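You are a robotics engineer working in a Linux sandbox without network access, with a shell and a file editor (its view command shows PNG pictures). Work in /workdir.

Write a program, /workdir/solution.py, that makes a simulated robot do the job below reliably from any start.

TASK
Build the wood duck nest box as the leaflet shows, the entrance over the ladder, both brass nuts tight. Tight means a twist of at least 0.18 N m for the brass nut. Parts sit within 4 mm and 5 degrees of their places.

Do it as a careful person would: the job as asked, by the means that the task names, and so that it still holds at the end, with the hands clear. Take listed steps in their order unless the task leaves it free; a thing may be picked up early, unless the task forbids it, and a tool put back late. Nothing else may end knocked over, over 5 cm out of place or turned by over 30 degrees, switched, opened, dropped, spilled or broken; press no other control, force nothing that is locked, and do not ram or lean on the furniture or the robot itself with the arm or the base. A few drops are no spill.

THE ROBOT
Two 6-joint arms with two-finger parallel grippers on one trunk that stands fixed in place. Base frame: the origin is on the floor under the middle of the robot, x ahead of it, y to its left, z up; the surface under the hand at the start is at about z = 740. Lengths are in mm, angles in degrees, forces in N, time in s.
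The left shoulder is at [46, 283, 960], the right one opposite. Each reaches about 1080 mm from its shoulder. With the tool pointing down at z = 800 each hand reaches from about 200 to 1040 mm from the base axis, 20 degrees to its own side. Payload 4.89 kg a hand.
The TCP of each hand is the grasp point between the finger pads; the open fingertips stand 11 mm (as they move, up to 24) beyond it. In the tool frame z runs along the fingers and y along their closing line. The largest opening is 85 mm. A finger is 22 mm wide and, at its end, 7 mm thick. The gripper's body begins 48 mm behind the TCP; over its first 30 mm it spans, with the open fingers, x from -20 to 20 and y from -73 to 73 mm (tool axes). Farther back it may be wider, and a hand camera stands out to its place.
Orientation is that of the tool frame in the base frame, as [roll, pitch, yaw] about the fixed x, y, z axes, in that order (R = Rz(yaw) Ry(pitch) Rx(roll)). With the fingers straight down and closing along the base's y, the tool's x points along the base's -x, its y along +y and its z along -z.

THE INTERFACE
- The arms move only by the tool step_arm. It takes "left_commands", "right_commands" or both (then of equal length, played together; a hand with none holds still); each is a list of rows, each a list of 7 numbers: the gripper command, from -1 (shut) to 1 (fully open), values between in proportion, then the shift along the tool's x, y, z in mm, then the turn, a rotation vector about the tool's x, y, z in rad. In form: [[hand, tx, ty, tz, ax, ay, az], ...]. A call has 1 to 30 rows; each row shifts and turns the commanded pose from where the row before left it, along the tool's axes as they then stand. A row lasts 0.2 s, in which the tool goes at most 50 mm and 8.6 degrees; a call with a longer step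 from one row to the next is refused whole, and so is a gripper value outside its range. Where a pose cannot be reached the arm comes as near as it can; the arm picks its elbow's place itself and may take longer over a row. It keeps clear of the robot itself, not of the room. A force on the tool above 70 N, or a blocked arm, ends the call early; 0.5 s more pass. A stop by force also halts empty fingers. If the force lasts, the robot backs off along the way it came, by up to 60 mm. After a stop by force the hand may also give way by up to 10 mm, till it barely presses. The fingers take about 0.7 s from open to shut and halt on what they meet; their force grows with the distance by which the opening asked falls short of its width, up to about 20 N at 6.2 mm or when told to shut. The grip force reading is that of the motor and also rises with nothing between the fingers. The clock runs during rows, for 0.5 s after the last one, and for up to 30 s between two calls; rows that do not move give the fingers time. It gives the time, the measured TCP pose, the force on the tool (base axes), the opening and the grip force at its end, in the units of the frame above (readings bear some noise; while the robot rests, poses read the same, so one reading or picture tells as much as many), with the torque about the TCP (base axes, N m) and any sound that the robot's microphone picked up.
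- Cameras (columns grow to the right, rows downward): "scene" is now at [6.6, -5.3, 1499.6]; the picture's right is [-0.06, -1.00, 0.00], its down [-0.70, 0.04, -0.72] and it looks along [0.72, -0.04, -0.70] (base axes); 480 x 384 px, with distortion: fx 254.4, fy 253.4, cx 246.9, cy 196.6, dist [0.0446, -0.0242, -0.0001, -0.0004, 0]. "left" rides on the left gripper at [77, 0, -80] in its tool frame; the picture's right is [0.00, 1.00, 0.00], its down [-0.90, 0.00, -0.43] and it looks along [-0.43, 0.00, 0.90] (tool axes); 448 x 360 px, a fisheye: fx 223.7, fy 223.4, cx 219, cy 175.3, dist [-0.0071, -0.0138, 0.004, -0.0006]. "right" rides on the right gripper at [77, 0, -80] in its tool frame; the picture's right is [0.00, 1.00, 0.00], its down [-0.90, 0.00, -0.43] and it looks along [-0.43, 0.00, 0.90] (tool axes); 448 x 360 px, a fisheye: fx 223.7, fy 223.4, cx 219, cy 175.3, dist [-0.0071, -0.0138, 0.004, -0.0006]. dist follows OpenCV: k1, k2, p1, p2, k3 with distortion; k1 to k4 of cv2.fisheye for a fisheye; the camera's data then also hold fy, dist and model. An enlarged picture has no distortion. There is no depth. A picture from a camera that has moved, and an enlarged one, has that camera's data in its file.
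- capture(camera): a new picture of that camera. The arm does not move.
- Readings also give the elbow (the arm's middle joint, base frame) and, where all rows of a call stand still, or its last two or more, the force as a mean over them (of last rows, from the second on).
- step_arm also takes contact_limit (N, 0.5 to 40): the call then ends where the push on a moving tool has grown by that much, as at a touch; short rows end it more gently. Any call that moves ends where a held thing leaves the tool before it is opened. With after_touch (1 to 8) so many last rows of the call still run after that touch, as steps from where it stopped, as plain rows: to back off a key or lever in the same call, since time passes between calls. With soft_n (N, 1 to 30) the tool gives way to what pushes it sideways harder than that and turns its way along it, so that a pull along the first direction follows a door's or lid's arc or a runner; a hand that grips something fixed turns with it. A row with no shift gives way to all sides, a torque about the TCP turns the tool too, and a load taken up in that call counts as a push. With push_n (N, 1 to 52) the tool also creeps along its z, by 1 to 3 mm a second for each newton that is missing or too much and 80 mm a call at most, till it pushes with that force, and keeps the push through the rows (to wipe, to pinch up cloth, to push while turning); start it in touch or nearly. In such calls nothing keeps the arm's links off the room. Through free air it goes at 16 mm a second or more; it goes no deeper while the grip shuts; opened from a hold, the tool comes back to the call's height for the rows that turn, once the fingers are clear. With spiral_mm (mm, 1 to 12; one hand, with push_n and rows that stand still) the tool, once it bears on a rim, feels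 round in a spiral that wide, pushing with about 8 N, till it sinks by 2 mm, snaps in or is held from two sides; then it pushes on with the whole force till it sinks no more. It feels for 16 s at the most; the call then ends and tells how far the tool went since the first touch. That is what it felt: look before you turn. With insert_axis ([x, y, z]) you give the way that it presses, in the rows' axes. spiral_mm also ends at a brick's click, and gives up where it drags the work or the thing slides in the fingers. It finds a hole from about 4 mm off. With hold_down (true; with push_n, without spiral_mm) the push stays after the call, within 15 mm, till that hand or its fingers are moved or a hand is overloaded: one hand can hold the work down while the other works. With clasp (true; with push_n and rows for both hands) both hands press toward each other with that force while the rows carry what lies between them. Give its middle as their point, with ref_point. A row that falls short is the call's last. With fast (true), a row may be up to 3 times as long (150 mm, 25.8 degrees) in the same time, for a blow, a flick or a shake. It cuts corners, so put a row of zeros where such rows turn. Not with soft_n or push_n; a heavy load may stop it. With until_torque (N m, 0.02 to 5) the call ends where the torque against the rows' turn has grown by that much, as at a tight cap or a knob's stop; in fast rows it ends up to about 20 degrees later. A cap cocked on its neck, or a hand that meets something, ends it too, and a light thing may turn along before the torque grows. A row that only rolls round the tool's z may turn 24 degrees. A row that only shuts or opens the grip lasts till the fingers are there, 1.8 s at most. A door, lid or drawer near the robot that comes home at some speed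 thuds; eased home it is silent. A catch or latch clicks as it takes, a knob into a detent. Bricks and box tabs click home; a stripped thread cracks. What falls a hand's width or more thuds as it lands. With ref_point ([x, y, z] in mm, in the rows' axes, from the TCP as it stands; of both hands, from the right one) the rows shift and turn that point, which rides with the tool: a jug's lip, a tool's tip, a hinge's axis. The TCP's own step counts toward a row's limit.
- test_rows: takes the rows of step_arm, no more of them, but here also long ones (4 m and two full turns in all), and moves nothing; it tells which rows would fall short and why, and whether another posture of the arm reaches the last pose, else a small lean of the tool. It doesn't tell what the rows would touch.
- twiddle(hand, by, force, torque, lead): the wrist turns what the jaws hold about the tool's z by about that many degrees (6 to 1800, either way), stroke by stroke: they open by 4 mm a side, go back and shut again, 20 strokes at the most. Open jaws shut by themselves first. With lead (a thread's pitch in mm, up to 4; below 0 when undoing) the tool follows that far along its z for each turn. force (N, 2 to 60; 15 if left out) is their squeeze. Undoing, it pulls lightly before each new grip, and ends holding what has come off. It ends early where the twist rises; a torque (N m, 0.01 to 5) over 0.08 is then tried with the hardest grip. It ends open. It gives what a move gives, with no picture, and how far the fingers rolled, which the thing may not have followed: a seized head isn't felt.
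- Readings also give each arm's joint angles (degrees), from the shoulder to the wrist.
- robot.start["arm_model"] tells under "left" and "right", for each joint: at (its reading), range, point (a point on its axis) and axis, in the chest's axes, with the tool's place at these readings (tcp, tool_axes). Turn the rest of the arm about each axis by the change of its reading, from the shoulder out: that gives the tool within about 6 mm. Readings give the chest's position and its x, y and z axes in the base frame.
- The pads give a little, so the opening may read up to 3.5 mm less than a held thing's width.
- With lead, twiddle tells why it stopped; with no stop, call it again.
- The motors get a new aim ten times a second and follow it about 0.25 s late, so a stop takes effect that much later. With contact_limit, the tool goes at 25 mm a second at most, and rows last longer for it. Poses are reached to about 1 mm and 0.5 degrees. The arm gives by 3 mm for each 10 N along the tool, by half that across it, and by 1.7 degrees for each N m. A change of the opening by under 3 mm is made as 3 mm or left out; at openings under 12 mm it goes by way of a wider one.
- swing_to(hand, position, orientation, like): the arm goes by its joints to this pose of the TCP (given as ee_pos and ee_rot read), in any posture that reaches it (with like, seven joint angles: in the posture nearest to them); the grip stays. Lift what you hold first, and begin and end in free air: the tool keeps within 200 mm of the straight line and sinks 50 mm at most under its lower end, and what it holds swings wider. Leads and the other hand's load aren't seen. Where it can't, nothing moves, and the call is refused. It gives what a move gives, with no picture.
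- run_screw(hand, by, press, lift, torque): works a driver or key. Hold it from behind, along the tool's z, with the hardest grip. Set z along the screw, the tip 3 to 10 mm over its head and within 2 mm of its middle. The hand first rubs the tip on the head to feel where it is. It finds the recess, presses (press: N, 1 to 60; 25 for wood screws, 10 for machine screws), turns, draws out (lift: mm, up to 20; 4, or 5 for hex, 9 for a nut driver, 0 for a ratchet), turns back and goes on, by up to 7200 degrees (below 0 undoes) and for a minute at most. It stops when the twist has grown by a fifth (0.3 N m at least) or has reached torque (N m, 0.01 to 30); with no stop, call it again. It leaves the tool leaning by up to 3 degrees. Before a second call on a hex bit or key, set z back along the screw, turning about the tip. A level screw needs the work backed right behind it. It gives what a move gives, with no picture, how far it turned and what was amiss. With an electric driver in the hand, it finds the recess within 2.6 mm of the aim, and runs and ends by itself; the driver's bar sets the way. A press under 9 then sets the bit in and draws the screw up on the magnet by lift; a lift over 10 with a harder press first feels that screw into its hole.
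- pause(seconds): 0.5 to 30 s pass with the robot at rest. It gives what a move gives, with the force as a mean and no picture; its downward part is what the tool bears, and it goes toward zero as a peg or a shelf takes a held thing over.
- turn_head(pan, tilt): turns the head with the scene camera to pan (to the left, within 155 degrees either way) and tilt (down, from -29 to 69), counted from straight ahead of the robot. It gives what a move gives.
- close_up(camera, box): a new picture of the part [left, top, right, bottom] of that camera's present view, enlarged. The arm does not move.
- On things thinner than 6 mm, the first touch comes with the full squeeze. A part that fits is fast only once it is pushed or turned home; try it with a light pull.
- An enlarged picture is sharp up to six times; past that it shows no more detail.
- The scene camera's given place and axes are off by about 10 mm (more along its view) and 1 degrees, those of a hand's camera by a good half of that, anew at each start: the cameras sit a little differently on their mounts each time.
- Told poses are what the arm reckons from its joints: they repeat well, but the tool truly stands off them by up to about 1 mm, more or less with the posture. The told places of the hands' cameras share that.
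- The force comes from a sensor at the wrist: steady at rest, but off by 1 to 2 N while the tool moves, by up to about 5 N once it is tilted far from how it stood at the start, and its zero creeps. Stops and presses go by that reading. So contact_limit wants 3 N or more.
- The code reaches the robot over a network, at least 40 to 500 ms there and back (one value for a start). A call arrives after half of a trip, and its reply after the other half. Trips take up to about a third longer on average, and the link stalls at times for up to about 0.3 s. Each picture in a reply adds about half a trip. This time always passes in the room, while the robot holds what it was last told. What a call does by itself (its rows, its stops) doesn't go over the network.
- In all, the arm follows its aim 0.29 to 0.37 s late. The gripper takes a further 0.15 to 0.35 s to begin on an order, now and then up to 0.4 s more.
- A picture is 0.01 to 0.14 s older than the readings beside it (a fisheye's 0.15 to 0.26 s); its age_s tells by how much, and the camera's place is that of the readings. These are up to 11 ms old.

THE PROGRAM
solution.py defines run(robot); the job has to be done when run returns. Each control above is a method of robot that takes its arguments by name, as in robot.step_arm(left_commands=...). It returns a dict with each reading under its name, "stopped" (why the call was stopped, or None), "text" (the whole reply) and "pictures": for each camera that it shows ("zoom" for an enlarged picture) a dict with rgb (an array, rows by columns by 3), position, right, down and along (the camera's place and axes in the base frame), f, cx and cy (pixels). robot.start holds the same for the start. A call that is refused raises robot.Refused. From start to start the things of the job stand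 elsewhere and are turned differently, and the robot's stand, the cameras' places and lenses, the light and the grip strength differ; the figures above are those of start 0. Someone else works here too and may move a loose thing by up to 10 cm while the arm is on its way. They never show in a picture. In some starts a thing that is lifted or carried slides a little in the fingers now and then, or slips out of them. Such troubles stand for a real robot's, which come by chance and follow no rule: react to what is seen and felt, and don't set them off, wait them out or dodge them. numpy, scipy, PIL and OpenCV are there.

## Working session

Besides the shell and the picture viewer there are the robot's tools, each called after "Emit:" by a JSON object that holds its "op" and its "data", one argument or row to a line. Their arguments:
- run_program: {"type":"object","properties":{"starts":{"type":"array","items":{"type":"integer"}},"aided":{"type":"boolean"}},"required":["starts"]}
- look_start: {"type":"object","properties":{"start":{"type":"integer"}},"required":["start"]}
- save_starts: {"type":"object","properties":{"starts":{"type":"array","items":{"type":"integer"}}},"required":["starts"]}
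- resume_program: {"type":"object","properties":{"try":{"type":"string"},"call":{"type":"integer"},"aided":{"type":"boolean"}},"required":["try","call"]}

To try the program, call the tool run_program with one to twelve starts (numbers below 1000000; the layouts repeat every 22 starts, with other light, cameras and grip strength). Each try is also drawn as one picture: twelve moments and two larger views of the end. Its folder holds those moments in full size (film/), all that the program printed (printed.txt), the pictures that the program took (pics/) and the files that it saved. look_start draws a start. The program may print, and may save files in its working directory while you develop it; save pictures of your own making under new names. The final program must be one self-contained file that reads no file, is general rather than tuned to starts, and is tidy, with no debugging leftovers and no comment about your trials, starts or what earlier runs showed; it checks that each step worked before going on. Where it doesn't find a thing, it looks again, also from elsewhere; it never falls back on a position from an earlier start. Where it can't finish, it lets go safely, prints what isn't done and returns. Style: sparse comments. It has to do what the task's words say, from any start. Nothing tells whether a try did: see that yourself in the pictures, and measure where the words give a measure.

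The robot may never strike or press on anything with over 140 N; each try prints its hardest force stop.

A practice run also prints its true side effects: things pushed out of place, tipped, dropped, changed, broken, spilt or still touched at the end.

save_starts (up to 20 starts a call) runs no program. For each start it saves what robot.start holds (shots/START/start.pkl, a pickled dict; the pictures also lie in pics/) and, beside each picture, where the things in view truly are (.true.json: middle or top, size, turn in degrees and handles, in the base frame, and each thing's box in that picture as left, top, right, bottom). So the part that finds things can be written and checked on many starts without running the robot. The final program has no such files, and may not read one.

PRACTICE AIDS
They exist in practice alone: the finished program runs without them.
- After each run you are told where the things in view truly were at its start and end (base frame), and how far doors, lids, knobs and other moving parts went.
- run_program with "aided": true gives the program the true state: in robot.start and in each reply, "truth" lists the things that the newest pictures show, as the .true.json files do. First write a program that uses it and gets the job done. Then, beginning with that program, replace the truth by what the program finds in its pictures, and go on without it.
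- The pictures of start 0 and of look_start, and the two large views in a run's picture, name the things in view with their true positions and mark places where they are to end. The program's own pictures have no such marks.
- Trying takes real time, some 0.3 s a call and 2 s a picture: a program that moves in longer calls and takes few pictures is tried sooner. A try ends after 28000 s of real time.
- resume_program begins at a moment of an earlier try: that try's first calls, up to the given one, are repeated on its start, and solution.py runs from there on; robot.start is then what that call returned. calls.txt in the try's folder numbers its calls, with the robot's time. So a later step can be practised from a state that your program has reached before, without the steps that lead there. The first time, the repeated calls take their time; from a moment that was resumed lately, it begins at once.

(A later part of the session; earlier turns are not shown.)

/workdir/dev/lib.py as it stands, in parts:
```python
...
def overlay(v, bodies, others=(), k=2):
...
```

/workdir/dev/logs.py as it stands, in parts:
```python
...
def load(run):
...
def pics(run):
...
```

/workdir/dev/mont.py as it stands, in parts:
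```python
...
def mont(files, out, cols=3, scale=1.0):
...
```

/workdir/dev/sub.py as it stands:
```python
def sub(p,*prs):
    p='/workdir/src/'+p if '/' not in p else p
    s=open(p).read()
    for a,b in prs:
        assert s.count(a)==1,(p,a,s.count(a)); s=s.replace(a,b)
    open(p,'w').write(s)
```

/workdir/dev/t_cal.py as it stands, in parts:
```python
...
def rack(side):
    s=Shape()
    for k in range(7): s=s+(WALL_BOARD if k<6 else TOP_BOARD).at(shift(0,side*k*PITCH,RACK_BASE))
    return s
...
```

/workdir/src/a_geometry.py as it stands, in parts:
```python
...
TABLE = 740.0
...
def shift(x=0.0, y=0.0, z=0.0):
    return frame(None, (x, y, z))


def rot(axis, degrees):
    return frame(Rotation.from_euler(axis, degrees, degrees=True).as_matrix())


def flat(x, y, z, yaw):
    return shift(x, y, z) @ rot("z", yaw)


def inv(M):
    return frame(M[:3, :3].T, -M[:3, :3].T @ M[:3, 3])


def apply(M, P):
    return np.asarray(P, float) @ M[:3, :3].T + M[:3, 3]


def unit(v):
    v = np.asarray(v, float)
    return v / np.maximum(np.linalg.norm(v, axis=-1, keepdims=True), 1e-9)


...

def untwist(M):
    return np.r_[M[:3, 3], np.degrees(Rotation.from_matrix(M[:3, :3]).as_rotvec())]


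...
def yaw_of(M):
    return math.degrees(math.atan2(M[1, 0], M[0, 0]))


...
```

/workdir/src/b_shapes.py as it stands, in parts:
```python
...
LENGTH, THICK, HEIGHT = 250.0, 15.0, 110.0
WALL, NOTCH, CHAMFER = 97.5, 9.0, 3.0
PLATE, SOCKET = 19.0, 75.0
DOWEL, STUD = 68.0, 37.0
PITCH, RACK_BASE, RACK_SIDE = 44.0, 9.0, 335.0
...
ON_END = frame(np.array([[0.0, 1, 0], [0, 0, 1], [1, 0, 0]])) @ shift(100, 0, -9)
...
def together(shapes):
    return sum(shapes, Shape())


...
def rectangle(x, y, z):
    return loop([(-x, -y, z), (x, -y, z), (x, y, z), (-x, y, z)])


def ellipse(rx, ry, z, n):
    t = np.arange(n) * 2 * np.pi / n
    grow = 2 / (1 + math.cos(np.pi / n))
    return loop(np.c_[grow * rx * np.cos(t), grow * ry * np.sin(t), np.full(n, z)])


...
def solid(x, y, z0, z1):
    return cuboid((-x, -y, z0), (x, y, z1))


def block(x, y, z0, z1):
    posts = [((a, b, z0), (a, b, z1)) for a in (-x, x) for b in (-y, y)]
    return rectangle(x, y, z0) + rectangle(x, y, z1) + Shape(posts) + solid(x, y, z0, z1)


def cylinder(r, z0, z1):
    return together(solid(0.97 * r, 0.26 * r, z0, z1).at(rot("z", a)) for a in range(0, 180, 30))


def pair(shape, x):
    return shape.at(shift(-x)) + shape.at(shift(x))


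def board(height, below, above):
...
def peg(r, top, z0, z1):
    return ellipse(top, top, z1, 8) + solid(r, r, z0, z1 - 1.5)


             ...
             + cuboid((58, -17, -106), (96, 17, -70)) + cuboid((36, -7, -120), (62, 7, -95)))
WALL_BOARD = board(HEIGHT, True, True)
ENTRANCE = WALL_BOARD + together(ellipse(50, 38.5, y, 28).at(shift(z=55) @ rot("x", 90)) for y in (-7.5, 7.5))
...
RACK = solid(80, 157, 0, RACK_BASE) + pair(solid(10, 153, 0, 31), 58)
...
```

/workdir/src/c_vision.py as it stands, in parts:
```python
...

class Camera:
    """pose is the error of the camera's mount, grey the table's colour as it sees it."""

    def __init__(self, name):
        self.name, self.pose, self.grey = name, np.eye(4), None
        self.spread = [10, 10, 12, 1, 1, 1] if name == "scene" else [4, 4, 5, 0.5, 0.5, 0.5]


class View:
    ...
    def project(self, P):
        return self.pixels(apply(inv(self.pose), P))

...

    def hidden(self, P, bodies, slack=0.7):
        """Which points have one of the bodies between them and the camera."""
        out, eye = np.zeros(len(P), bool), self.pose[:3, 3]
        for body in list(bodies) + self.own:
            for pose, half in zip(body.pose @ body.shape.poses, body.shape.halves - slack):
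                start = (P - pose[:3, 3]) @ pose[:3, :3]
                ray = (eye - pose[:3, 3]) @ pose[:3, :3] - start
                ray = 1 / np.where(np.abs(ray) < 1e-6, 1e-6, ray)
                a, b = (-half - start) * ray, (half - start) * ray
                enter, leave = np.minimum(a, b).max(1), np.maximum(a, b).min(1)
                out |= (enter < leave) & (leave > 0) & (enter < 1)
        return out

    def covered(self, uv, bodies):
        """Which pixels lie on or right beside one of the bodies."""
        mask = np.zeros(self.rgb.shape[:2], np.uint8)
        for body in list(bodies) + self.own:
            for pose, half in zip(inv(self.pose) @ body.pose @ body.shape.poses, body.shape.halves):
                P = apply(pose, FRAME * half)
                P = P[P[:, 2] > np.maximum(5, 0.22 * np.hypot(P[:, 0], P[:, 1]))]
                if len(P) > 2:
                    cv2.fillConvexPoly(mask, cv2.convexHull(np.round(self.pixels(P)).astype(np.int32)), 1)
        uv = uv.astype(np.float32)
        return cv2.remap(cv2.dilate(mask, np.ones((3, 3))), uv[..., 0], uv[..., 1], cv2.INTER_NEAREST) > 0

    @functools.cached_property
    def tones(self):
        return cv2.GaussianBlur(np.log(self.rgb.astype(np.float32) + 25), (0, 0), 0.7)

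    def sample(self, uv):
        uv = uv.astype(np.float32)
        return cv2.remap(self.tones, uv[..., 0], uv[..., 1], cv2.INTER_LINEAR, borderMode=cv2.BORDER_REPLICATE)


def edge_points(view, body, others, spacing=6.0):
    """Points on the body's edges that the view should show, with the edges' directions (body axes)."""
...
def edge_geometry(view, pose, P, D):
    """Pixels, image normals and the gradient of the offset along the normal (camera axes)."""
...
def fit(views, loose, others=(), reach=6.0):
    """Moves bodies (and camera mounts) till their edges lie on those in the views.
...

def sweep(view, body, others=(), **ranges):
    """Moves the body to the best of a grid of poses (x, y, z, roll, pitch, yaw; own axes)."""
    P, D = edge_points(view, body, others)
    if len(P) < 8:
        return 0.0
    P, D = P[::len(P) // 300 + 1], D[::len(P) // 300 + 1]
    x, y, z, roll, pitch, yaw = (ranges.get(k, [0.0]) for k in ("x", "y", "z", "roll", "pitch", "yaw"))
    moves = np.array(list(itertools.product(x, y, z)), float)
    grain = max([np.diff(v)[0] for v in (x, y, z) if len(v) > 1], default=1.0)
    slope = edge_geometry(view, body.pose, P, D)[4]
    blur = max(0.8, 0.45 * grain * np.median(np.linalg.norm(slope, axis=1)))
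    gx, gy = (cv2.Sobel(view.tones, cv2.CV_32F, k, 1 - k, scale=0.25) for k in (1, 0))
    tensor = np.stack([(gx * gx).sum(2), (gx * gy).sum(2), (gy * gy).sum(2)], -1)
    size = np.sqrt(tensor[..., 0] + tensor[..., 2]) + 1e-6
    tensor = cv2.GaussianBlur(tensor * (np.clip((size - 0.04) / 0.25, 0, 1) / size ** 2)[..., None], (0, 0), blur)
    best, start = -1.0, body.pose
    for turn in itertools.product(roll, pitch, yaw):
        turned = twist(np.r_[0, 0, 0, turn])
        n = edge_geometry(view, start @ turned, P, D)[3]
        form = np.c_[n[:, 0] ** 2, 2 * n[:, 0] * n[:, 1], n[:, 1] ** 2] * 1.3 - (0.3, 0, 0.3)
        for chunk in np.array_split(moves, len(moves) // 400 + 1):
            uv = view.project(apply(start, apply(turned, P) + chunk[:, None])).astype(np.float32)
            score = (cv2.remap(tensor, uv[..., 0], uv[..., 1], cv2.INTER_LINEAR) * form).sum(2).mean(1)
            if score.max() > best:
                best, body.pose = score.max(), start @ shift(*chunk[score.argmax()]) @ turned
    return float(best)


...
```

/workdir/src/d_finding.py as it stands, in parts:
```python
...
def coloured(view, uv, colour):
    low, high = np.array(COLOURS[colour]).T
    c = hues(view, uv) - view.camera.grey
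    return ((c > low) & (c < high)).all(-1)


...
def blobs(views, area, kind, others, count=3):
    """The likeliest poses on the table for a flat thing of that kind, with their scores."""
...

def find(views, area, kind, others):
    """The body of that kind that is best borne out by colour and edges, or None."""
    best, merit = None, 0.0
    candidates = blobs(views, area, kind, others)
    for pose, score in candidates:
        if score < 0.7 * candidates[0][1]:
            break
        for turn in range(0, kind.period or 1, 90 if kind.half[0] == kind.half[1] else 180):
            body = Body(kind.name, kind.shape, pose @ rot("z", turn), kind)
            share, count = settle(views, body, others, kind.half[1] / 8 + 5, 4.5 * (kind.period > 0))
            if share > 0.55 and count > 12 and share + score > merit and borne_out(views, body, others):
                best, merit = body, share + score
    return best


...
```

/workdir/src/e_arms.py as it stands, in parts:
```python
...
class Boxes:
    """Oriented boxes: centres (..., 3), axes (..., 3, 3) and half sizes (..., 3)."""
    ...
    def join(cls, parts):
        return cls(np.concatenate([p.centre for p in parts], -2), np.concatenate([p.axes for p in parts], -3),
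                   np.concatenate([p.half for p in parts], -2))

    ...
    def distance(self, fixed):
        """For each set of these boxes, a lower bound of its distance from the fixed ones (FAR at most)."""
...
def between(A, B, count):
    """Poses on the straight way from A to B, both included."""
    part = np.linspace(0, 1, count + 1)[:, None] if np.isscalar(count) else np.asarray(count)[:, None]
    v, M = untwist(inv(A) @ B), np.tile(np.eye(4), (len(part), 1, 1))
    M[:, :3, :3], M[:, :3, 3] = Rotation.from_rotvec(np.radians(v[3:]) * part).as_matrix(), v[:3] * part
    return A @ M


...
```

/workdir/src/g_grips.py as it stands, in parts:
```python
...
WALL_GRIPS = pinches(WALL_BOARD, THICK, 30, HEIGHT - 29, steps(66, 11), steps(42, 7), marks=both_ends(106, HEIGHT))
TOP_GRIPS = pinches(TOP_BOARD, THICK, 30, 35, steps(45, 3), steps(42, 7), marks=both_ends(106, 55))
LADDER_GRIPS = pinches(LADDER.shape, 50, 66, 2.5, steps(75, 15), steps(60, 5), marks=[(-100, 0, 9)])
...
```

View /workdir/dev/v/a.png

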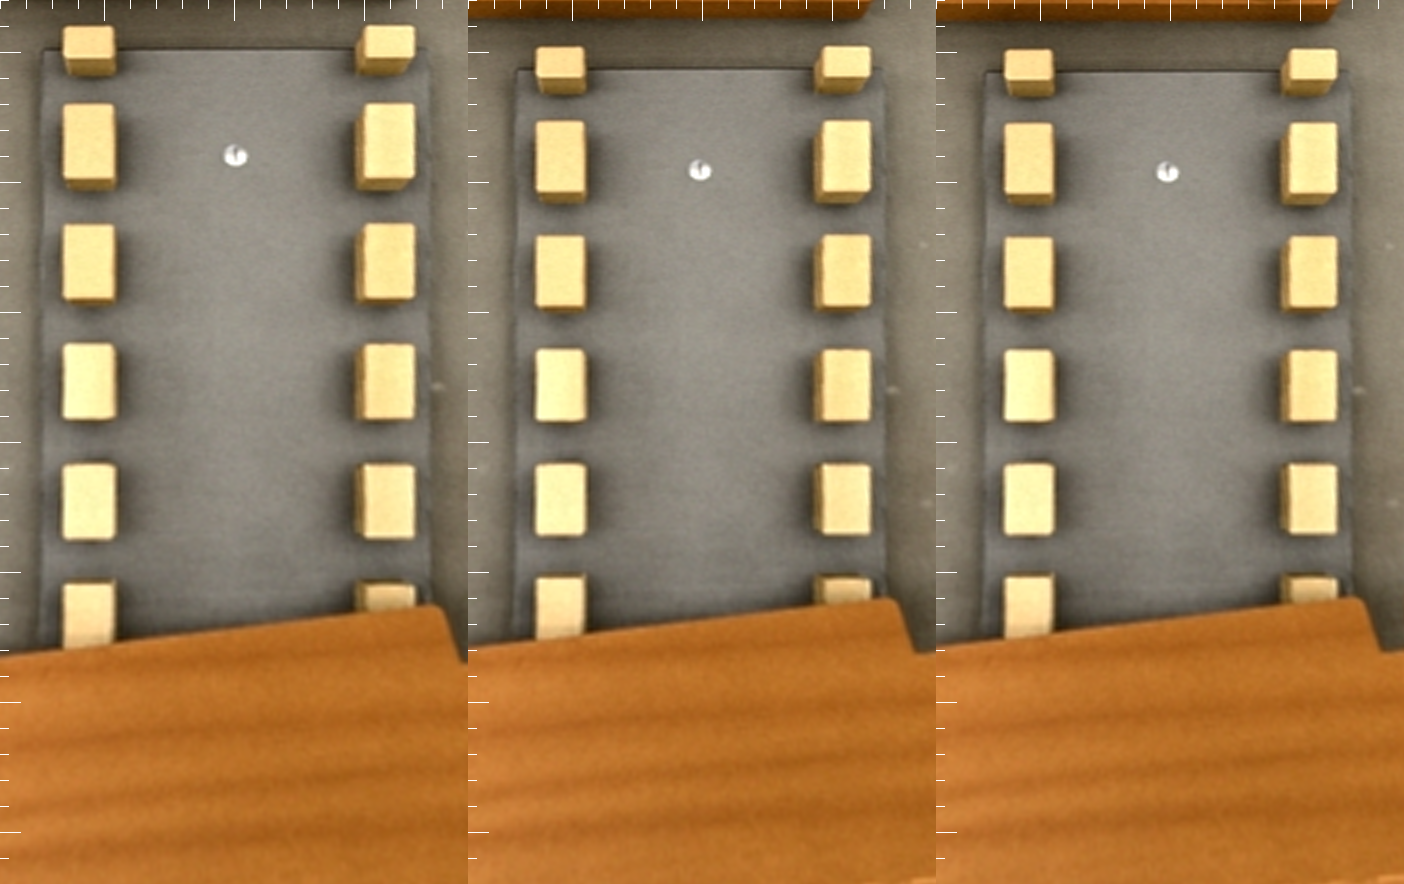

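```bash
cd /workdir/dev; cat > x.py <<'E'
from sub import sub
s=open('../src/b_shapes.py').read()
i=s.index('WALL_BOARD = board(')
s=s[:i]+'''RACK = solid(76, 153, 0, RACK_BASE) + pair(solid(9.5, 153, 0, 29.5), 55)

# half: the outline's half sides; level: the height it shows at; period: the turn that leaves it alike (0: any);
# middle: the height of its middle if it is alike upside down
Kind = collections.namedtuple("Kind", "name shape colour half level period middle", defaults=[None])
BOARD = Kind("wall board", board(HEIGHT, True, True), "cedar", (125, 7.5), 20, 180, HEIGHT / 2)
ENTRANCE = BOARD._replace(name="entrance board", shape=BOARD.shape + together(
    ellipse(50, 38.5, y, 28).at(shift(z=55) @ rot("x", 90)) for y in (-7.5, 7.5)))
TOP_BOARD = BOARD._replace(name="top board", middle=None, shape=(
    board(HEIGHT / 2, True, False) + pair(peg(4, 2.5, 55, 73), DOWEL) + peg(3, 2, 55, 55 + STUD)))
FLOOR = Kind("floor", block(125, 125, 0, PLATE)
             + pair(board(HEIGHT / 2, False, True).at(flat(0, 0, PLATE, 90)), WALL)
             + (block(31.8, 11.8, PLATE, 44) + rectangle(25.6, 5.6, 44)).at(shift(y=SOCKET)),
             "cedar", (125, 125), 25, 360)
LADDER = Kind("ladder", block(100, 25, 4, 14)
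              + together(block(4, 25, z, z + 4).at(shift(23.1 * k - 52.2)) for k in range(7) for z in (0, 14)),
              "pale", (100, 25), 12, 360, 9)
STANDING = LADDER.shape.at(ON_END)
ROOF = Kind("roof half", block(140, 64, 0, 12) + block(64.5, 10, 12, 31) + pair(ellipse(4.6, 4.6, 12, 10), WALL),
            "green", (140, 64), 8, 180)
BATTEN = Kind("batten", block(140, 22.1, 0, 12) + together(pair(ellipse(3.6, 3.6, z, 10), WALL) for z in (0, 12)),
              "pale", (140, 22), 9, 180, 6)
NUT = Kind("nut", together(ellipse(14, 14, z, 16) + ellipse(3.2, 3.2, z, 8) for z in (0, 15)) + cylinder(14, 0, 15),
           "brass", (14, 14), 10, 0, 7.5)


def slot(side, k):
    """Where the k-th board from the middle of the table stands in its rack."""
    return shift(0, side * (k - 3) * PITCH, RACK_BASE)


def full_rack(side):
    return RACK + together((BOARD if k < 6 else TOP_BOARD).shape.at(slot(side, k)) for k in range(7))


def either_side_up(kind):
    return [np.eye(4)] + ([shift(z=2 * kind.middle) @ rot("x", 180)] if kind.middle else [])


class Body:
    def __init__(self, name, shape, pose, kind=None):
        self.name, self.shape, self.pose, self.kind = name, shape, pose, kind

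    @classmethod
    def of(cls, kind, pose):
        return cls(kind.name, kind.shape, pose, kind)

    def at(self, pose):
        return Body(self.name, self.shape, pose, self.kind)

    @property
    def level(self):
        return self.pose[2, 2] > 0.9996

    def face_up(self):
        self.pose = max((self.pose @ flip for flip in either_side_up(self.kind)), key=lambda M: M[2, 2])
'''
open('../src/b_shapes.py','w').write(s)
sub('a_geometry.py',('''def inv(M):''','''def levelled(M, z):
    return flat(*M[:2, 3], z, yaw_of(M))


def inv(M):'''),
('''def untwist(M):''','''def twists(v):
    M = np.tile(np.eye(4), (len(v), 1, 1))
    M[:, :3, :3], M[:, :3, 3] = Rotation.from_rotvec(np.radians(v[:, 3:])).as_matrix(), v[:, :3]
    return M


def untwist(M):'''))
sub('e_arms.py',('''    v, M = untwist(inv(A) @ B), np.tile(np.eye(4), (len(part), 1, 1))
    M[:, :3, :3], M[:, :3, 3] = Rotation.from_rotvec(np.radians(v[3:]) * part).as_matrix(), v[:3] * part
    return A @ M
''','''    return A @ twists(untwist(inv(A) @ B) * part)
'''))
sub('c_vision.py',('''        out, eye = np.zeros(len(P), bool), self.pose[:3, 3]
        for body in list(bodies) + self.own:
            for pose, half in zip(body.pose @ body.shape.poses, body.shape.halves - slack):
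                start = (P - pose[:3, 3]) @ pose[:3, :3]
                ray = (eye - pose[:3, 3]) @ pose[:3, :3] - start
                ray = 1 / np.where(np.abs(ray) < 1e-6, 1e-6, ray)
                a, b = (-half - start) * ray, (half - start) * ray
                enter, leave = np.minimum(a, b).max(1), np.maximum(a, b).min(1)
                out |= (enter < leave) & (leave > 0) & (enter < 1)
        return out
''','''        return first_hit(self.pose[:3, 3], P - self.pose[:3, 3], list(bodies) + self.own) < 1
'''),('def hidden(self, P, bodies, slack=0.7)','def hidden(self, P, bodies)'),
('''class Camera:''','''def first_hit(origins, rays, bodies, slack=0.7):
    """At which multiple of its length each ray first meets one of the bodies."""
    out = np.full(len(rays), np.inf)
    for body in bodies:
        for pose, half in zip(body.pose @ body.shape.poses, body.shape.halves - slack):
            start, ray = (origins - pose[:3, 3]) @ pose[:3, :3], rays @ pose[:3, :3]
            ray = 1 / np.where(np.abs(ray) < 1e-6, 1e-6, ray)
            a, b = (-half - start) * ray, (half - start) * ray
            enter, leave = np.minimum(a, b).max(1), np.maximum(a, b).min(1)
            out = np.where((enter < leave) & (leave > 0), np.minimum(enter, out), out)
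    return out


def pick(image, uv, mode=cv2.INTER_LINEAR):
    """The image's values at a table of pixels; 0 outside it."""
    uv = uv.astype(np.float32)
    return cv2.remap(image, uv[..., 0], uv[..., 1], mode)


class Camera:'''),
('''        uv = uv.astype(np.float32)
        return cv2.remap(cv2.dilate(mask, np.ones((3, 3))), uv[..., 0], uv[..., 1], cv2.INTER_NEAREST) > 0
''','''        return pick(cv2.dilate(mask, np.ones((3, 3))), uv, cv2.INTER_NEAREST) > 0
'''),
('''    def sample(self, uv):''','''    @functools.cached_property
    def slopes(self):
        """For each pixel the tensor (xx, xy, yy) of its colour's slope, of size 1 at a clear edge."""
        gx, gy = (cv2.Sobel(self.tones, cv2.CV_32F, k, 1 - k, scale=0.25) for k in (1, 0))
        tensor = np.stack([(gx * gx).sum(2), (gx * gy).sum(2), (gy * gy).sum(2)], -1)
        size = np.sqrt(tensor[..., 0] + tensor[..., 2]) + 1e-6
        return tensor * (np.clip((size - 0.04) / 0.25, 0, 1) / size ** 2)[..., None]

    def sample(self, uv):'''),
('''    gx, gy = (cv2.Sobel(view.tones, cv2.CV_32F, k, 1 - k, scale=0.25) for k in (1, 0))
    tensor = np.stack([(gx * gx).sum(2), (gx * gy).sum(2), (gy * gy).sum(2)], -1)
    size = np.sqrt(tensor[..., 0] + tensor[..., 2]) + 1e-6
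    tensor = cv2.GaussianBlur(tensor * (np.clip((size - 0.04) / 0.25, 0, 1) / size ** 2)[..., None], (0, 0), blur)
''','''    tensor = cv2.GaussianBlur(view.slopes, (0, 0), blur)
'''),
('''        n = edge_geometry(view, start @ turned, P, D)[3]
        form = np.c_[n[:, 0] ** 2, 2 * n[:, 0] * n[:, 1], n[:, 1] ** 2] * 1.3 - (0.3, 0, 0.3)
''','''        form = across(edge_geometry(view, start @ turned, P, D)[3])
'''),
('''            uv = view.project(apply(start, apply(turned, P) + chunk[:, None])).astype(np.float32)
            score = (cv2.remap(tensor, uv[..., 0], uv[..., 1], cv2.INTER_LINEAR) * form).sum(2).mean(1)
''','''            uv = view.project(apply(start, apply(turned, P) + chunk[:, None]))
            score = (pick(tensor, uv) * form).sum(2).mean(1)
'''),
('''def sweep(view''','''def across(normals):
    """Weights for a slope tensor that reward a slope along the normal and punish one across it."""
    x, y = normals[..., 0], normals[..., 1]
    return np.stack([1.3 * x * x - 0.3, 2.6 * x * y, 1.3 * y * y - 0.3], -1)


def sweep(view'''))
sub('d_finding.py',('body = Body(kind.name, kind.shape, pose @ rot("z", turn), kind)','body = Body.of(kind, pose @ rot("z", turn))'))
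E
python x.py; cat > ../src/d_seek.py <<'E'


# ---------------------------------------------------------------- finding a part in any attitude

class Seeker:
    """Scores many poses of a body at once against the colour and the edges that nothing else accounts for."""

    def __init__(self, views, body, others, table):
        self.views, self.body, self.others, self.random = views, body, others, np.random.default_rng(0)
        corners = body.shape.edges.reshape(-1, 3)
        self.centre, self.size = (corners.max(0) + corners.min(0)) / 2, np.ptp(corners, axis=0) / 2
        self.solids = Boxes.join([Boxes.of(b.shape, b.pose) for b in others + [table] if b.name != "rack"])
        self.sample_shape()
        self.maps = [self.evidence(view, table) for view in views]

    def sample_shape(self, count=120):
        """Points on the faces and edges, and the area or length that each shows toward all sides."""
        shape, random = self.body.shape, self.random
        areas = 8 * shape.halves.prod(1, keepdims=True) / shape.halves
        box, axis = np.divmod(random.choice(areas.size, count, p=areas.ravel() / areas.sum()), 3)
        normals = np.eye(3)[axis] * (-1.0) ** np.arange(count)[:, None]
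        P = np.where(normals == 0, random.uniform(-1, 1, (count, 3)), normals) * shape.halves[box]
        self.faces = (shape.poses[box, :3, :3] @ P[..., None])[..., 0] + shape.poses[box, :3, 3]
        normals = (shape.poses[box, :3, :3] @ normals[..., None])[..., 0]
        runs = shape.edges[:, 1] - shape.edges[:, 0]
        total = np.r_[0, np.cumsum(np.linalg.norm(runs, axis=1))]
        at = np.interp((np.arange(count) + 0.5) / count * total[-1], total, np.arange(len(total)))
        self.edges = shape.edges[at.astype(int), 0] + (at % 1)[:, None] * runs[at.astype(int)]
        self.along = unit(runs[at.astype(int)])
        k = np.arange(200) + 0.5
        z = 1 - k / 100
        self.sides = np.c_[np.sqrt(1 - z * z) * np.cos(2.4 * k), np.sqrt(1 - z * z) * np.sin(2.4 * k), z]
        P = np.tile(np.r_[self.faces, self.edges], (len(k), 1))
        free = first_hit(P, np.repeat(self.sides, 2 * count, axis=0), [self.body.at(np.eye(4))]) == np.inf
        free = free.reshape(len(k), 2, count)
        area, length = np.maximum(self.sides @ normals.T, 0) * free[:, 0], free[:, 1] * 1.0
        self.area, self.length = area / area.sum(1).mean(), length / length.sum(1).mean()

    def evidence(self, view, table):
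        """Images of the depth of the known things, of the gain for covering a pixel and of the stray edges."""
        h, w = view.rgb.shape[:2]
        uv = np.stack(np.meshgrid(np.arange(w), np.arange(h)), -1)
        coarse = uv[1::3, 1::3].reshape(-1, 2)
        rays = np.c_[(coarse - view.centre) / view.focal, np.ones(len(coarse))] @ view.pose[:3, :3].T

        def depth(bodies):
            hits = np.minimum(first_hit(view.pose[:3, 3], rays, bodies, 0), 9999).reshape(uv[1::3, 1::3].shape[:2])
            return cv2.resize(hits.astype(np.float32), (w, h), interpolation=cv2.INTER_NEAREST)

        alike = [b for b in self.others if b.kind and (b.kind.colour == self.body.kind.colour or b.kind is FLOOR)]
        new = ~view.covered(uv, alike) & (depth([table]) < 9999)
        gain = np.where(coloured(view, uv, self.body.kind.colour), new * 1.0, -1.0).astype(np.float32)
        stray = np.ones((h, w), np.uint8)
        for other in self.others:
            if len(other.shape.edges):
                for point in view.project(apply(other.pose, edge_points(view, other, self.others, 2.0)[0])):
                    cv2.circle(stray, np.round(point).astype(int).tolist(), 2, 0, -1)
        return depth(self.others + view.own), gain, view.slopes * stray[..., None]

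    def blur(self, pixels):
        self.blurred = [(cv2.dilate(depth, np.ones((3, 3))), cv2.GaussianBlur(gain, (0, 0), pixels),
                         cv2.GaussianBlur(slopes, (0, 0), pixels) * pixels ** 0.5) for depth, gain, slopes in self.maps]

    def shown(self, view, depth, Q):
        uv = view.pixels(Q)
        return uv, pick(depth, uv, cv2.INTER_NEAREST) > Q[..., 2] - 4

    def score(self, poses, edges=1.0):
        total = np.zeros(len(poses))
        for view, (depth, gain, slopes) in zip(self.views, self.blurred):
            for k in range(0, len(poses), 1000):
                M = inv(view.pose) @ poses[k:k + 1000]
                turn, place = M[:, :3, :3].transpose(0, 2, 1), M[:, None, :3, 3]
                side = (-(turn @ (self.centre @ turn + place[:, 0])[..., None])[..., 0] @ self.sides.T).argmax(1)
                uv, shown = self.shown(view, depth, self.faces @ turn + place)
                total[k:k + 1000] += (pick(gain, uv) * shown * self.area[side]).sum(1)
                if edges:
                    Q = self.edges @ turn + place
                    uv, shown = self.shown(view, depth, Q)
                    run = unit(view.pixels(Q + self.along @ turn) - uv)
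                    found = (pick(slopes, uv) * across(run[..., ::-1] * (1, -1))).sum(2)
                    total[k:k + 1000] += edges * ((found - 0.12) * shown * self.length[side]).sum(1)
        return total / len(self.views)

    def sunk(self, poses):
        """How deep the body would stick in the other things."""
        return np.maximum(-Boxes.of(self.body.shape, poses).distance(self.solids), 0)

    def scatter(self, spot, count=24000):
        """Poses all round the spot, most where the views show the colour."""
        P = spot * (1, 1, 0) + self.random.uniform((-260, -260, TABLE), (260, 260, TABLE + 460), (400, 1000, 3))
        odds = np.exp(-(P[..., 2] - TABLE) / 150)
        for view, (depth, gain, _) in zip(self.views, self.blurred):
            uv, shown = self.shown(view, depth, apply(inv(view.pose), P))
            odds *= np.where(shown, np.exp(2 * pick(gain, uv)), 0.3)
        poses = np.tile(np.eye(4), (count, 1, 1))
        poses[:, :3, :3] = Rotation.from_quat(self.random.normal(size=(count, 4))).as_matrix()
        poses[:, :3, 3] = self.random.choice(P.reshape(-1, 3), count, p=odds.ravel() / odds.sum())
        return poses @ shift(*-self.centre)

    def climb(self, poses, step, tries):
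        """Replaces each pose by the best of some near it."""
        arms = np.sqrt((self.size ** 2).sum() - self.size ** 2)
        spread = np.r_[1, 1, 1, np.degrees(1.3 / arms)] * step * min(1, self.size.max() / 40)
        moves = self.random.normal(size=(tries, 6)) * spread * self.random.uniform(0.15, 1, (tries, 1))
        moves[0] = 0
        near = poses[:, None] @ (shift(*self.centre) @ twists(moves) @ shift(*-self.centre))
        scores = self.score(near.reshape(-1, 4, 4), 1.5).reshape(len(poses), tries)
        return near[np.arange(len(poses)), scores.argmax(1)], scores.max(1)

    def distinct(self, poses, scores, count):
        """The best poses, leaving out those that fill much the same space as a better one."""
        poses = poses[np.argsort(-scores)]
        R = poses[:, :3, :3]
        marks = np.c_[R @ self.centre + poses[:, :3, 3], (R * self.size @ R.transpose(0, 2, 1)).reshape(-1, 9)]
        twins = cKDTree(marks).query_pairs(self.size.max() / 12, output_type="ndarray")
        return np.delete(poses, twins[:, 1], axis=0)[:count]

    def candidates(self, spot):
        self.blur(6)
        poses = self.scatter(spot)
        poses = self.distinct(poses, self.score(poses, 0), 240)
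        for step, pixels, keep in ((24, 6, 120), (16, 4, 60), (10, 3, 30), (6, 2, 12), (3, 1.2, 4)):
            self.blur(pixels)
            for _ in range(3):
                poses, scores = self.climb(poses, step, 4000 // len(poses))
            poses = self.distinct(poses, scores - np.maximum(self.sunk(poses) - step / 2, 0) / 50, keep)
        return list(poses)


ADRIFT = [5, 5, 5, 3, 3, 3]


def seek(views, body, others, table, spot):
    """The pose of the body, lying anyhow near the spot, that the views bear out best; or None."""
    seeker, best, merit = Seeker(views, body, others, table), None, 0.08
    x, y = spot[:2]
    lying = [pose @ rot("z", turn) for pose, _ in blobs(views, (x - 260, x + 260, y - 260, y + 260), body.kind, others, 2)
             for turn in guesses(body.kind)]
    for pose in [body.pose] + lying + seeker.candidates(spot):
        trial = body.at(pose)
        share, count = fit(views, {trial: ADRIFT}, others, reach=6)[trial]
        score = seeker.score(trial.pose[None], 1.5)[0]
        if DEBUG: print('    ', (apply(trial.pose, seeker.centre)).round(), trial.pose[:3, 2].round(2), f'share {share:.2f}/{count} score {score:.2f} sunk {seeker.sunk(trial.pose[None])[0]:.1f}')
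        if share > 0.5 and count > 25 and score > merit and seeker.sunk(trial.pose[None])[0] < 6:
            best, merit = trial.pose, score
    return best
E
python - <<'E'
from sub import sub
sub('d_finding.py',('''        for turn in range(0, kind.period or 1, 90 if kind.half[0] == kind.half[1] else 180):
''','''        for turn in guesses(kind):
'''),('''def find(views''','''def guesses(kind):
    """The turns that leave the outline alike but not the thing."""
    return range(0, kind.period or 1, 90 if kind.half[0] == kind.half[1] else 180)


def find(views'''))
E
sed -i 's/WALL_BOARD/BOARD.shape/; s/pinches(TOP_BOARD,/pinches(TOP_BOARD.shape,/' ../src/g_grips.py
cat > fitlog.py <<'E'
from lib import *
import io, zlib, __main__
OLD={'WALL_BOARD':BOARD.shape,'ENTRANCE':ENTRANCE.shape,'TOP_BOARD':TOP_BOARD.shape}
class U(pickle.Unpickler):
    old=False
    def persistent_load(s,n): return None if n=='ROBOT' else OLD[n] if s.old and n in OLD else globals().get(n)
    def find_class(s,m,n): return globals()[n] if n in ('Shape','Body','Camera','View','Arm','Job','Plan','Boxes','Kind','Grips') else super().find_class(m,n)
def loads(b,old=False):
    u=U(io.BytesIO(zlib.decompress(b))); u.old=old; return u.load()
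def fits(run):
    out=[]
    with open(f'/workdir/runs/{run}/fits.pkl','rb') as f:
        while True:
            try: n,b=pickle.load(f)
            except EOFError: return out
            out.append((n,*loads(b,run<'018')))
def truths(run):
    T={}
    with open(f'/workdir/runs/{run}/log.pkl','rb') as f:
        n=0
        while True:
            try: name,kw,res=pickle.load(f)
            except EOFError: return T
            T[n]=res.get('truth') or []; n+=1
def mend(bodies):
    for b in bodies:
        for k in (BOARD,ENTRANCE,TOP_BOARD):
            if b.name==k.name: b.kind=k
E
echo "DEBUG=True" >> lib.py
cat > t_seek.py <<'E'
from fitlog import *
import re
ims=[]
for f in sorted(glob.glob('../runs/017*/lost*.bin')):
    views,body,drop,others=loads(open(f,'rb').read(),True); mend(others+[body])
    y0=np.mean([b.pose[1,3] for b in others if b.name=='rack'])
    table=Body('table',solid(390,654,-60,0),shift(959,y0,TABLE))
    spot=(body.pose+drop)[:3,3]/2
    print(f,body.name); t=time.time()
    p=seek(views,body,others,table,spot)
    print('  %.1f s'%(time.time()-t), None if p is None else p[:3,3])
    if p is not None: body.pose=p
    ims+=[overlay(v,[body],others,0.75) for v in views]
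mont(ims,'v/a.png',6)
E
python t_seek.py
```

```text
../runs/017_start26/lost243.bin top board
     [ 740. -317.  795.] [-0.    0.01  1.  ] share 0.97/327 score 1.65 sunk 0.0
     [ 790. -327.  787.] [-0.    0.01  1.  ] share 0.32/267 score 0.25 sunk 0.0
     [ 778. -327.  786.] [0.01 0.02 1.  ] share 0.31/273 score 0.35 sunk 1.2
     [ 740. -317.  795.] [-0.    0.02  1.  ] share 0.97/316 score 1.66 sunk 0.0
     [ 740. -317.  795.] [0.   0.02 1.  ] share 0.96/311 score 1.66 sunk 0.0
     [ 775. -317.  795.] [-0.01  0.02  1.  ] share 0.73/296 score 1.13 sunk 0.0
     [ 694. -317.  795.] [-0.01  0.01  1.  ] share 0.71/368 score 1.12 sunk 0.0
  7.3 s [ 739.77 -318.12  748.73]
../runs/017_start27/lost114.bin wall board
     [ 741. -198.  801.] [-0.01  0.03  1.  ] share 0.28/326 score 0.17 sunk 0.0
     [ 863. -168.  797.] [-0. -0.  1.] share 0.17/327 score -0.56 sunk 14.8
     [ 623. -212.  797.] [ 0.   -0.01  1.  ] share 0.32/389 score -0.00 sunk 16.2
     [ 739. -152.  782.] [-0.01 -0.99 -0.14] share 0.93/429 score 1.97 sunk 0.0
     [ 738. -152.  782.] [-0.01 -0.99 -0.16] share 0.93/427 score 1.96 sunk 0.0
  7.3 s [739.28 -97.34 790.14]
../runs/017_start31/lost120.bin wall board
     [739. 339. 804.] [ 0.   -0.01  1.  ] share 0.92/382 score 1.21 sunk 0.0
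     [787. 246. 794.] [ 0.   -0.02  1.  ] share 0.17/261 score -0.24 sunk 16.3
     [775. 243. 794.] [ 0.01 -0.    1.  ] share 0.25/275 score -0.25 sunk 15.2
     [740. 339. 804.] [-0.    0.01 -1.  ] share 0.92/388 score 1.31 sunk 0.0
     [739. 339. 804.] [ 0.    0.01 -1.  ] share 0.92/388 score 1.31 sunk 0.0
     [740. 339. 804.] [-0.01  0.01 -1.  ] share 0.90/368 score 1.31 sunk 0.0
     [721. 339. 805.] [-0.01 -0.01  1.  ] share 0.69/388 score 0.92 sunk 0.0
  7.0 s [739.75 338.99 859.27]
../runs/017_start31/lost271.bin roof half
     [972. 463. 755.] [-0.01 -0.01  1.  ] share 0.17/579 score 0.90 sunk 2.3
     [921. 455. 754.] [-0.02 -0.    1.  ] share 0.80/572 score 2.46 sunk 2.8
     [906. 556. 754.] [-0.02 -0.01  1.  ] share 0.34/537 score 0.12 sunk 3.4
     [921. 455. 754.] [-0.02 -0.    1.  ] share 0.81/573 score 2.50 sunk 2.8
     [921. 455. 754.] [-0.03 -0.01  1.  ] share 0.81/570 score 2.46 sunk 4.0
     [922. 456. 741.] [-0.23 -0.03  0.97] share 0.50/551 score 2.21 sunk 29.4
     [924. 441. 751.] [-0.06 -0.16  0.98] share 0.49/576 score 2.22 sunk 31.2
  7.9 s [921.02 455.36 738.63]
../runs/017_start37/lost162.bin wall board
     [ 743. -292.  801.] [ 0.03 -0.01  1.  ] share 0.36/369 score 0.34 sunk 0.0
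     [ 615. -324.  794.] [ 0.   -0.01  1.  ] share 0.24/389 score -0.05 sunk 15.5
     [ 616. -339.  796.] [ 0.01 -0.    1.  ] share 0.22/367 score -0.03 sunk 14.9
     [ 726. -268.  776.] [-0.03  1.   -0.01] share 0.95/447 score 2.24 sunk 0.0
  7.3 s [ 727.7  -323.18  776.6 ]
../runs/017_start38/lost208.bin wall board
     [ 742. -274.  804.] [-0.02 -0.01  1.  ] share 0.31/385 score 0.37 sunk 0.0
     [ 793. -349.  797.] [-0.01  0.    1.  ] share 0.24/372 score -0.24 sunk 0.0
     [ 781. -349.  798.] [0.02 0.02 1.  ] share 0.26/376 score -0.13 sunk 0.0
     [ 727. -294.  814.] [ 0.05 -0.61  0.79] share 0.93/502 score 1.56 sunk 6.0
     [ 732. -301.  795.] [ 0.12 -0.8   0.59] share 0.42/520 score 1.28 sunk 18.6
     [ 731. -301.  792.] [ 0.1  -0.92  0.38] share 0.39/486 score 1.25 sunk 18.3
     [ 746. -296.  803.] [-0.08  0.68 -0.73] share 0.40/474 score 1.03 sunk 19.5
  7.0 s [ 724.28 -260.61  770.44]
../runs/017_start38/lost45.bin nut
     [706.  82. 748.] [ 0. -0.  1.] share 0.09/23 score -0.86 sunk 0.0
     [628. 443. 747.] [0. 0. 1.] share 0.31/42 score -0.49 sunk 5.4
     [628. 396. 746.] [-0.  0.  1.] share 0.42/45 score -0.49 sunk 4.1
     [781. 316. 969.] [-0.04  1.   -0.02] share 0.92/13 score 0.24 sunk 0.0
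     [907. 412. 907.] [ 0.11  0.99 -0.12] share 1.00/2 score 0.17 sunk 0.0
     [584. 609. 905.] [-0.42 -0.39 -0.82] share 0.60/5 score 0.09 sunk 0.0
     [545. 586. 910.] [-0.94 -0.22 -0.25] share 0.83/6 score 0.04 sunk 0.0
  6.6 s None
```

```bash
cd /workdir/dev; cat > x.py <<'E'
from fitlog import *
P=pics('017_start38')
mont([p['rgb'][...,::-1].copy() for p in P if 36<=p['n']<=47],'v/b.png',3)
print([(p['n'],p['cam']) for p in P if 36<=p['n']<=47])
L=load('017_start38'); print(len(L[38][1]['left_commands']), L[38][2]['text'][-500:]); print(np.round(L[38][1]['left_commands'],1)[:, :4])
E
python x.py
```

```text
[(40, 'left'), (42, 'left'), (44, 'left'), (45, 'scene'), (47, 'left')]
25 2, -0.5, 0.1]
right_wrist_torque: [0.07, 0.05, -0.02]
right_finger_gap: 85.3
right_grasp_force: 0.1
right_joint angles: [-42.1, -6.0, 0.0, 97.4, 91.1, 90.3, -42.2]
right_elbow: [32.0, -384.9, 1383.1]
left joints allow a turn about the tool's z of: [60.0, -290.0]
chest position: [-0.1, 0.1, 960.1]
chest axes: [[1.0, 0.0, 0.0], [0.0, 1.0, 0.0001], [0.0, -0.0001, 1.0]]
head pan, tilt: [8.2, 40.4]
stopped in row 25 (left hand): the held thing left the tool; the commanded pose is now the measured one
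[[ -1.   -1.2  -0.  -14.4]
 [ -1.   -2.2  -0.  -26.1]
 [ -1.   -1.2  -0.  -14.4]
 [ -1.   17.4  11.9 -10.9]
 [ -1.   32.8  19.9 -19.9]
 [ -1.   34.1  17.5 -19.8]
 [ -1.   35.3  14.9 -19.8]
 [ -1.   36.4  12.3 -19.8]
 [ -1.   37.2   9.6 -19.7]
 [ -1.   37.9   6.7 -19.7]
 [ -1.   38.3   3.8 -19.6]
 [ -1.   38.5   0.8 -19.5]
 [ -1.   38.5  -2.3 -19.3]
 [ -1.   38.3  -5.5 -19.2]
 [ -1.   37.8  -8.7 -19. ]
 [ -1.   20.5  -6.1 -10.4]
 [ -1.   13.9   6.7  16.5]
 [ -1.   25.7  10.1  30.5]
 [ -1.   26.    7.3  31. ]
 [ -1.   26.2   4.5  31.4]
 [ -1.   26.1   1.6  31.7]
 [ -1.   25.8  -1.3  32. ]
 [ -1.   25.2  -4.2  32.2]
 [ -1.   13.6  -3.5  17.7]
 [ -1.    0.    0.    0. ]]
```

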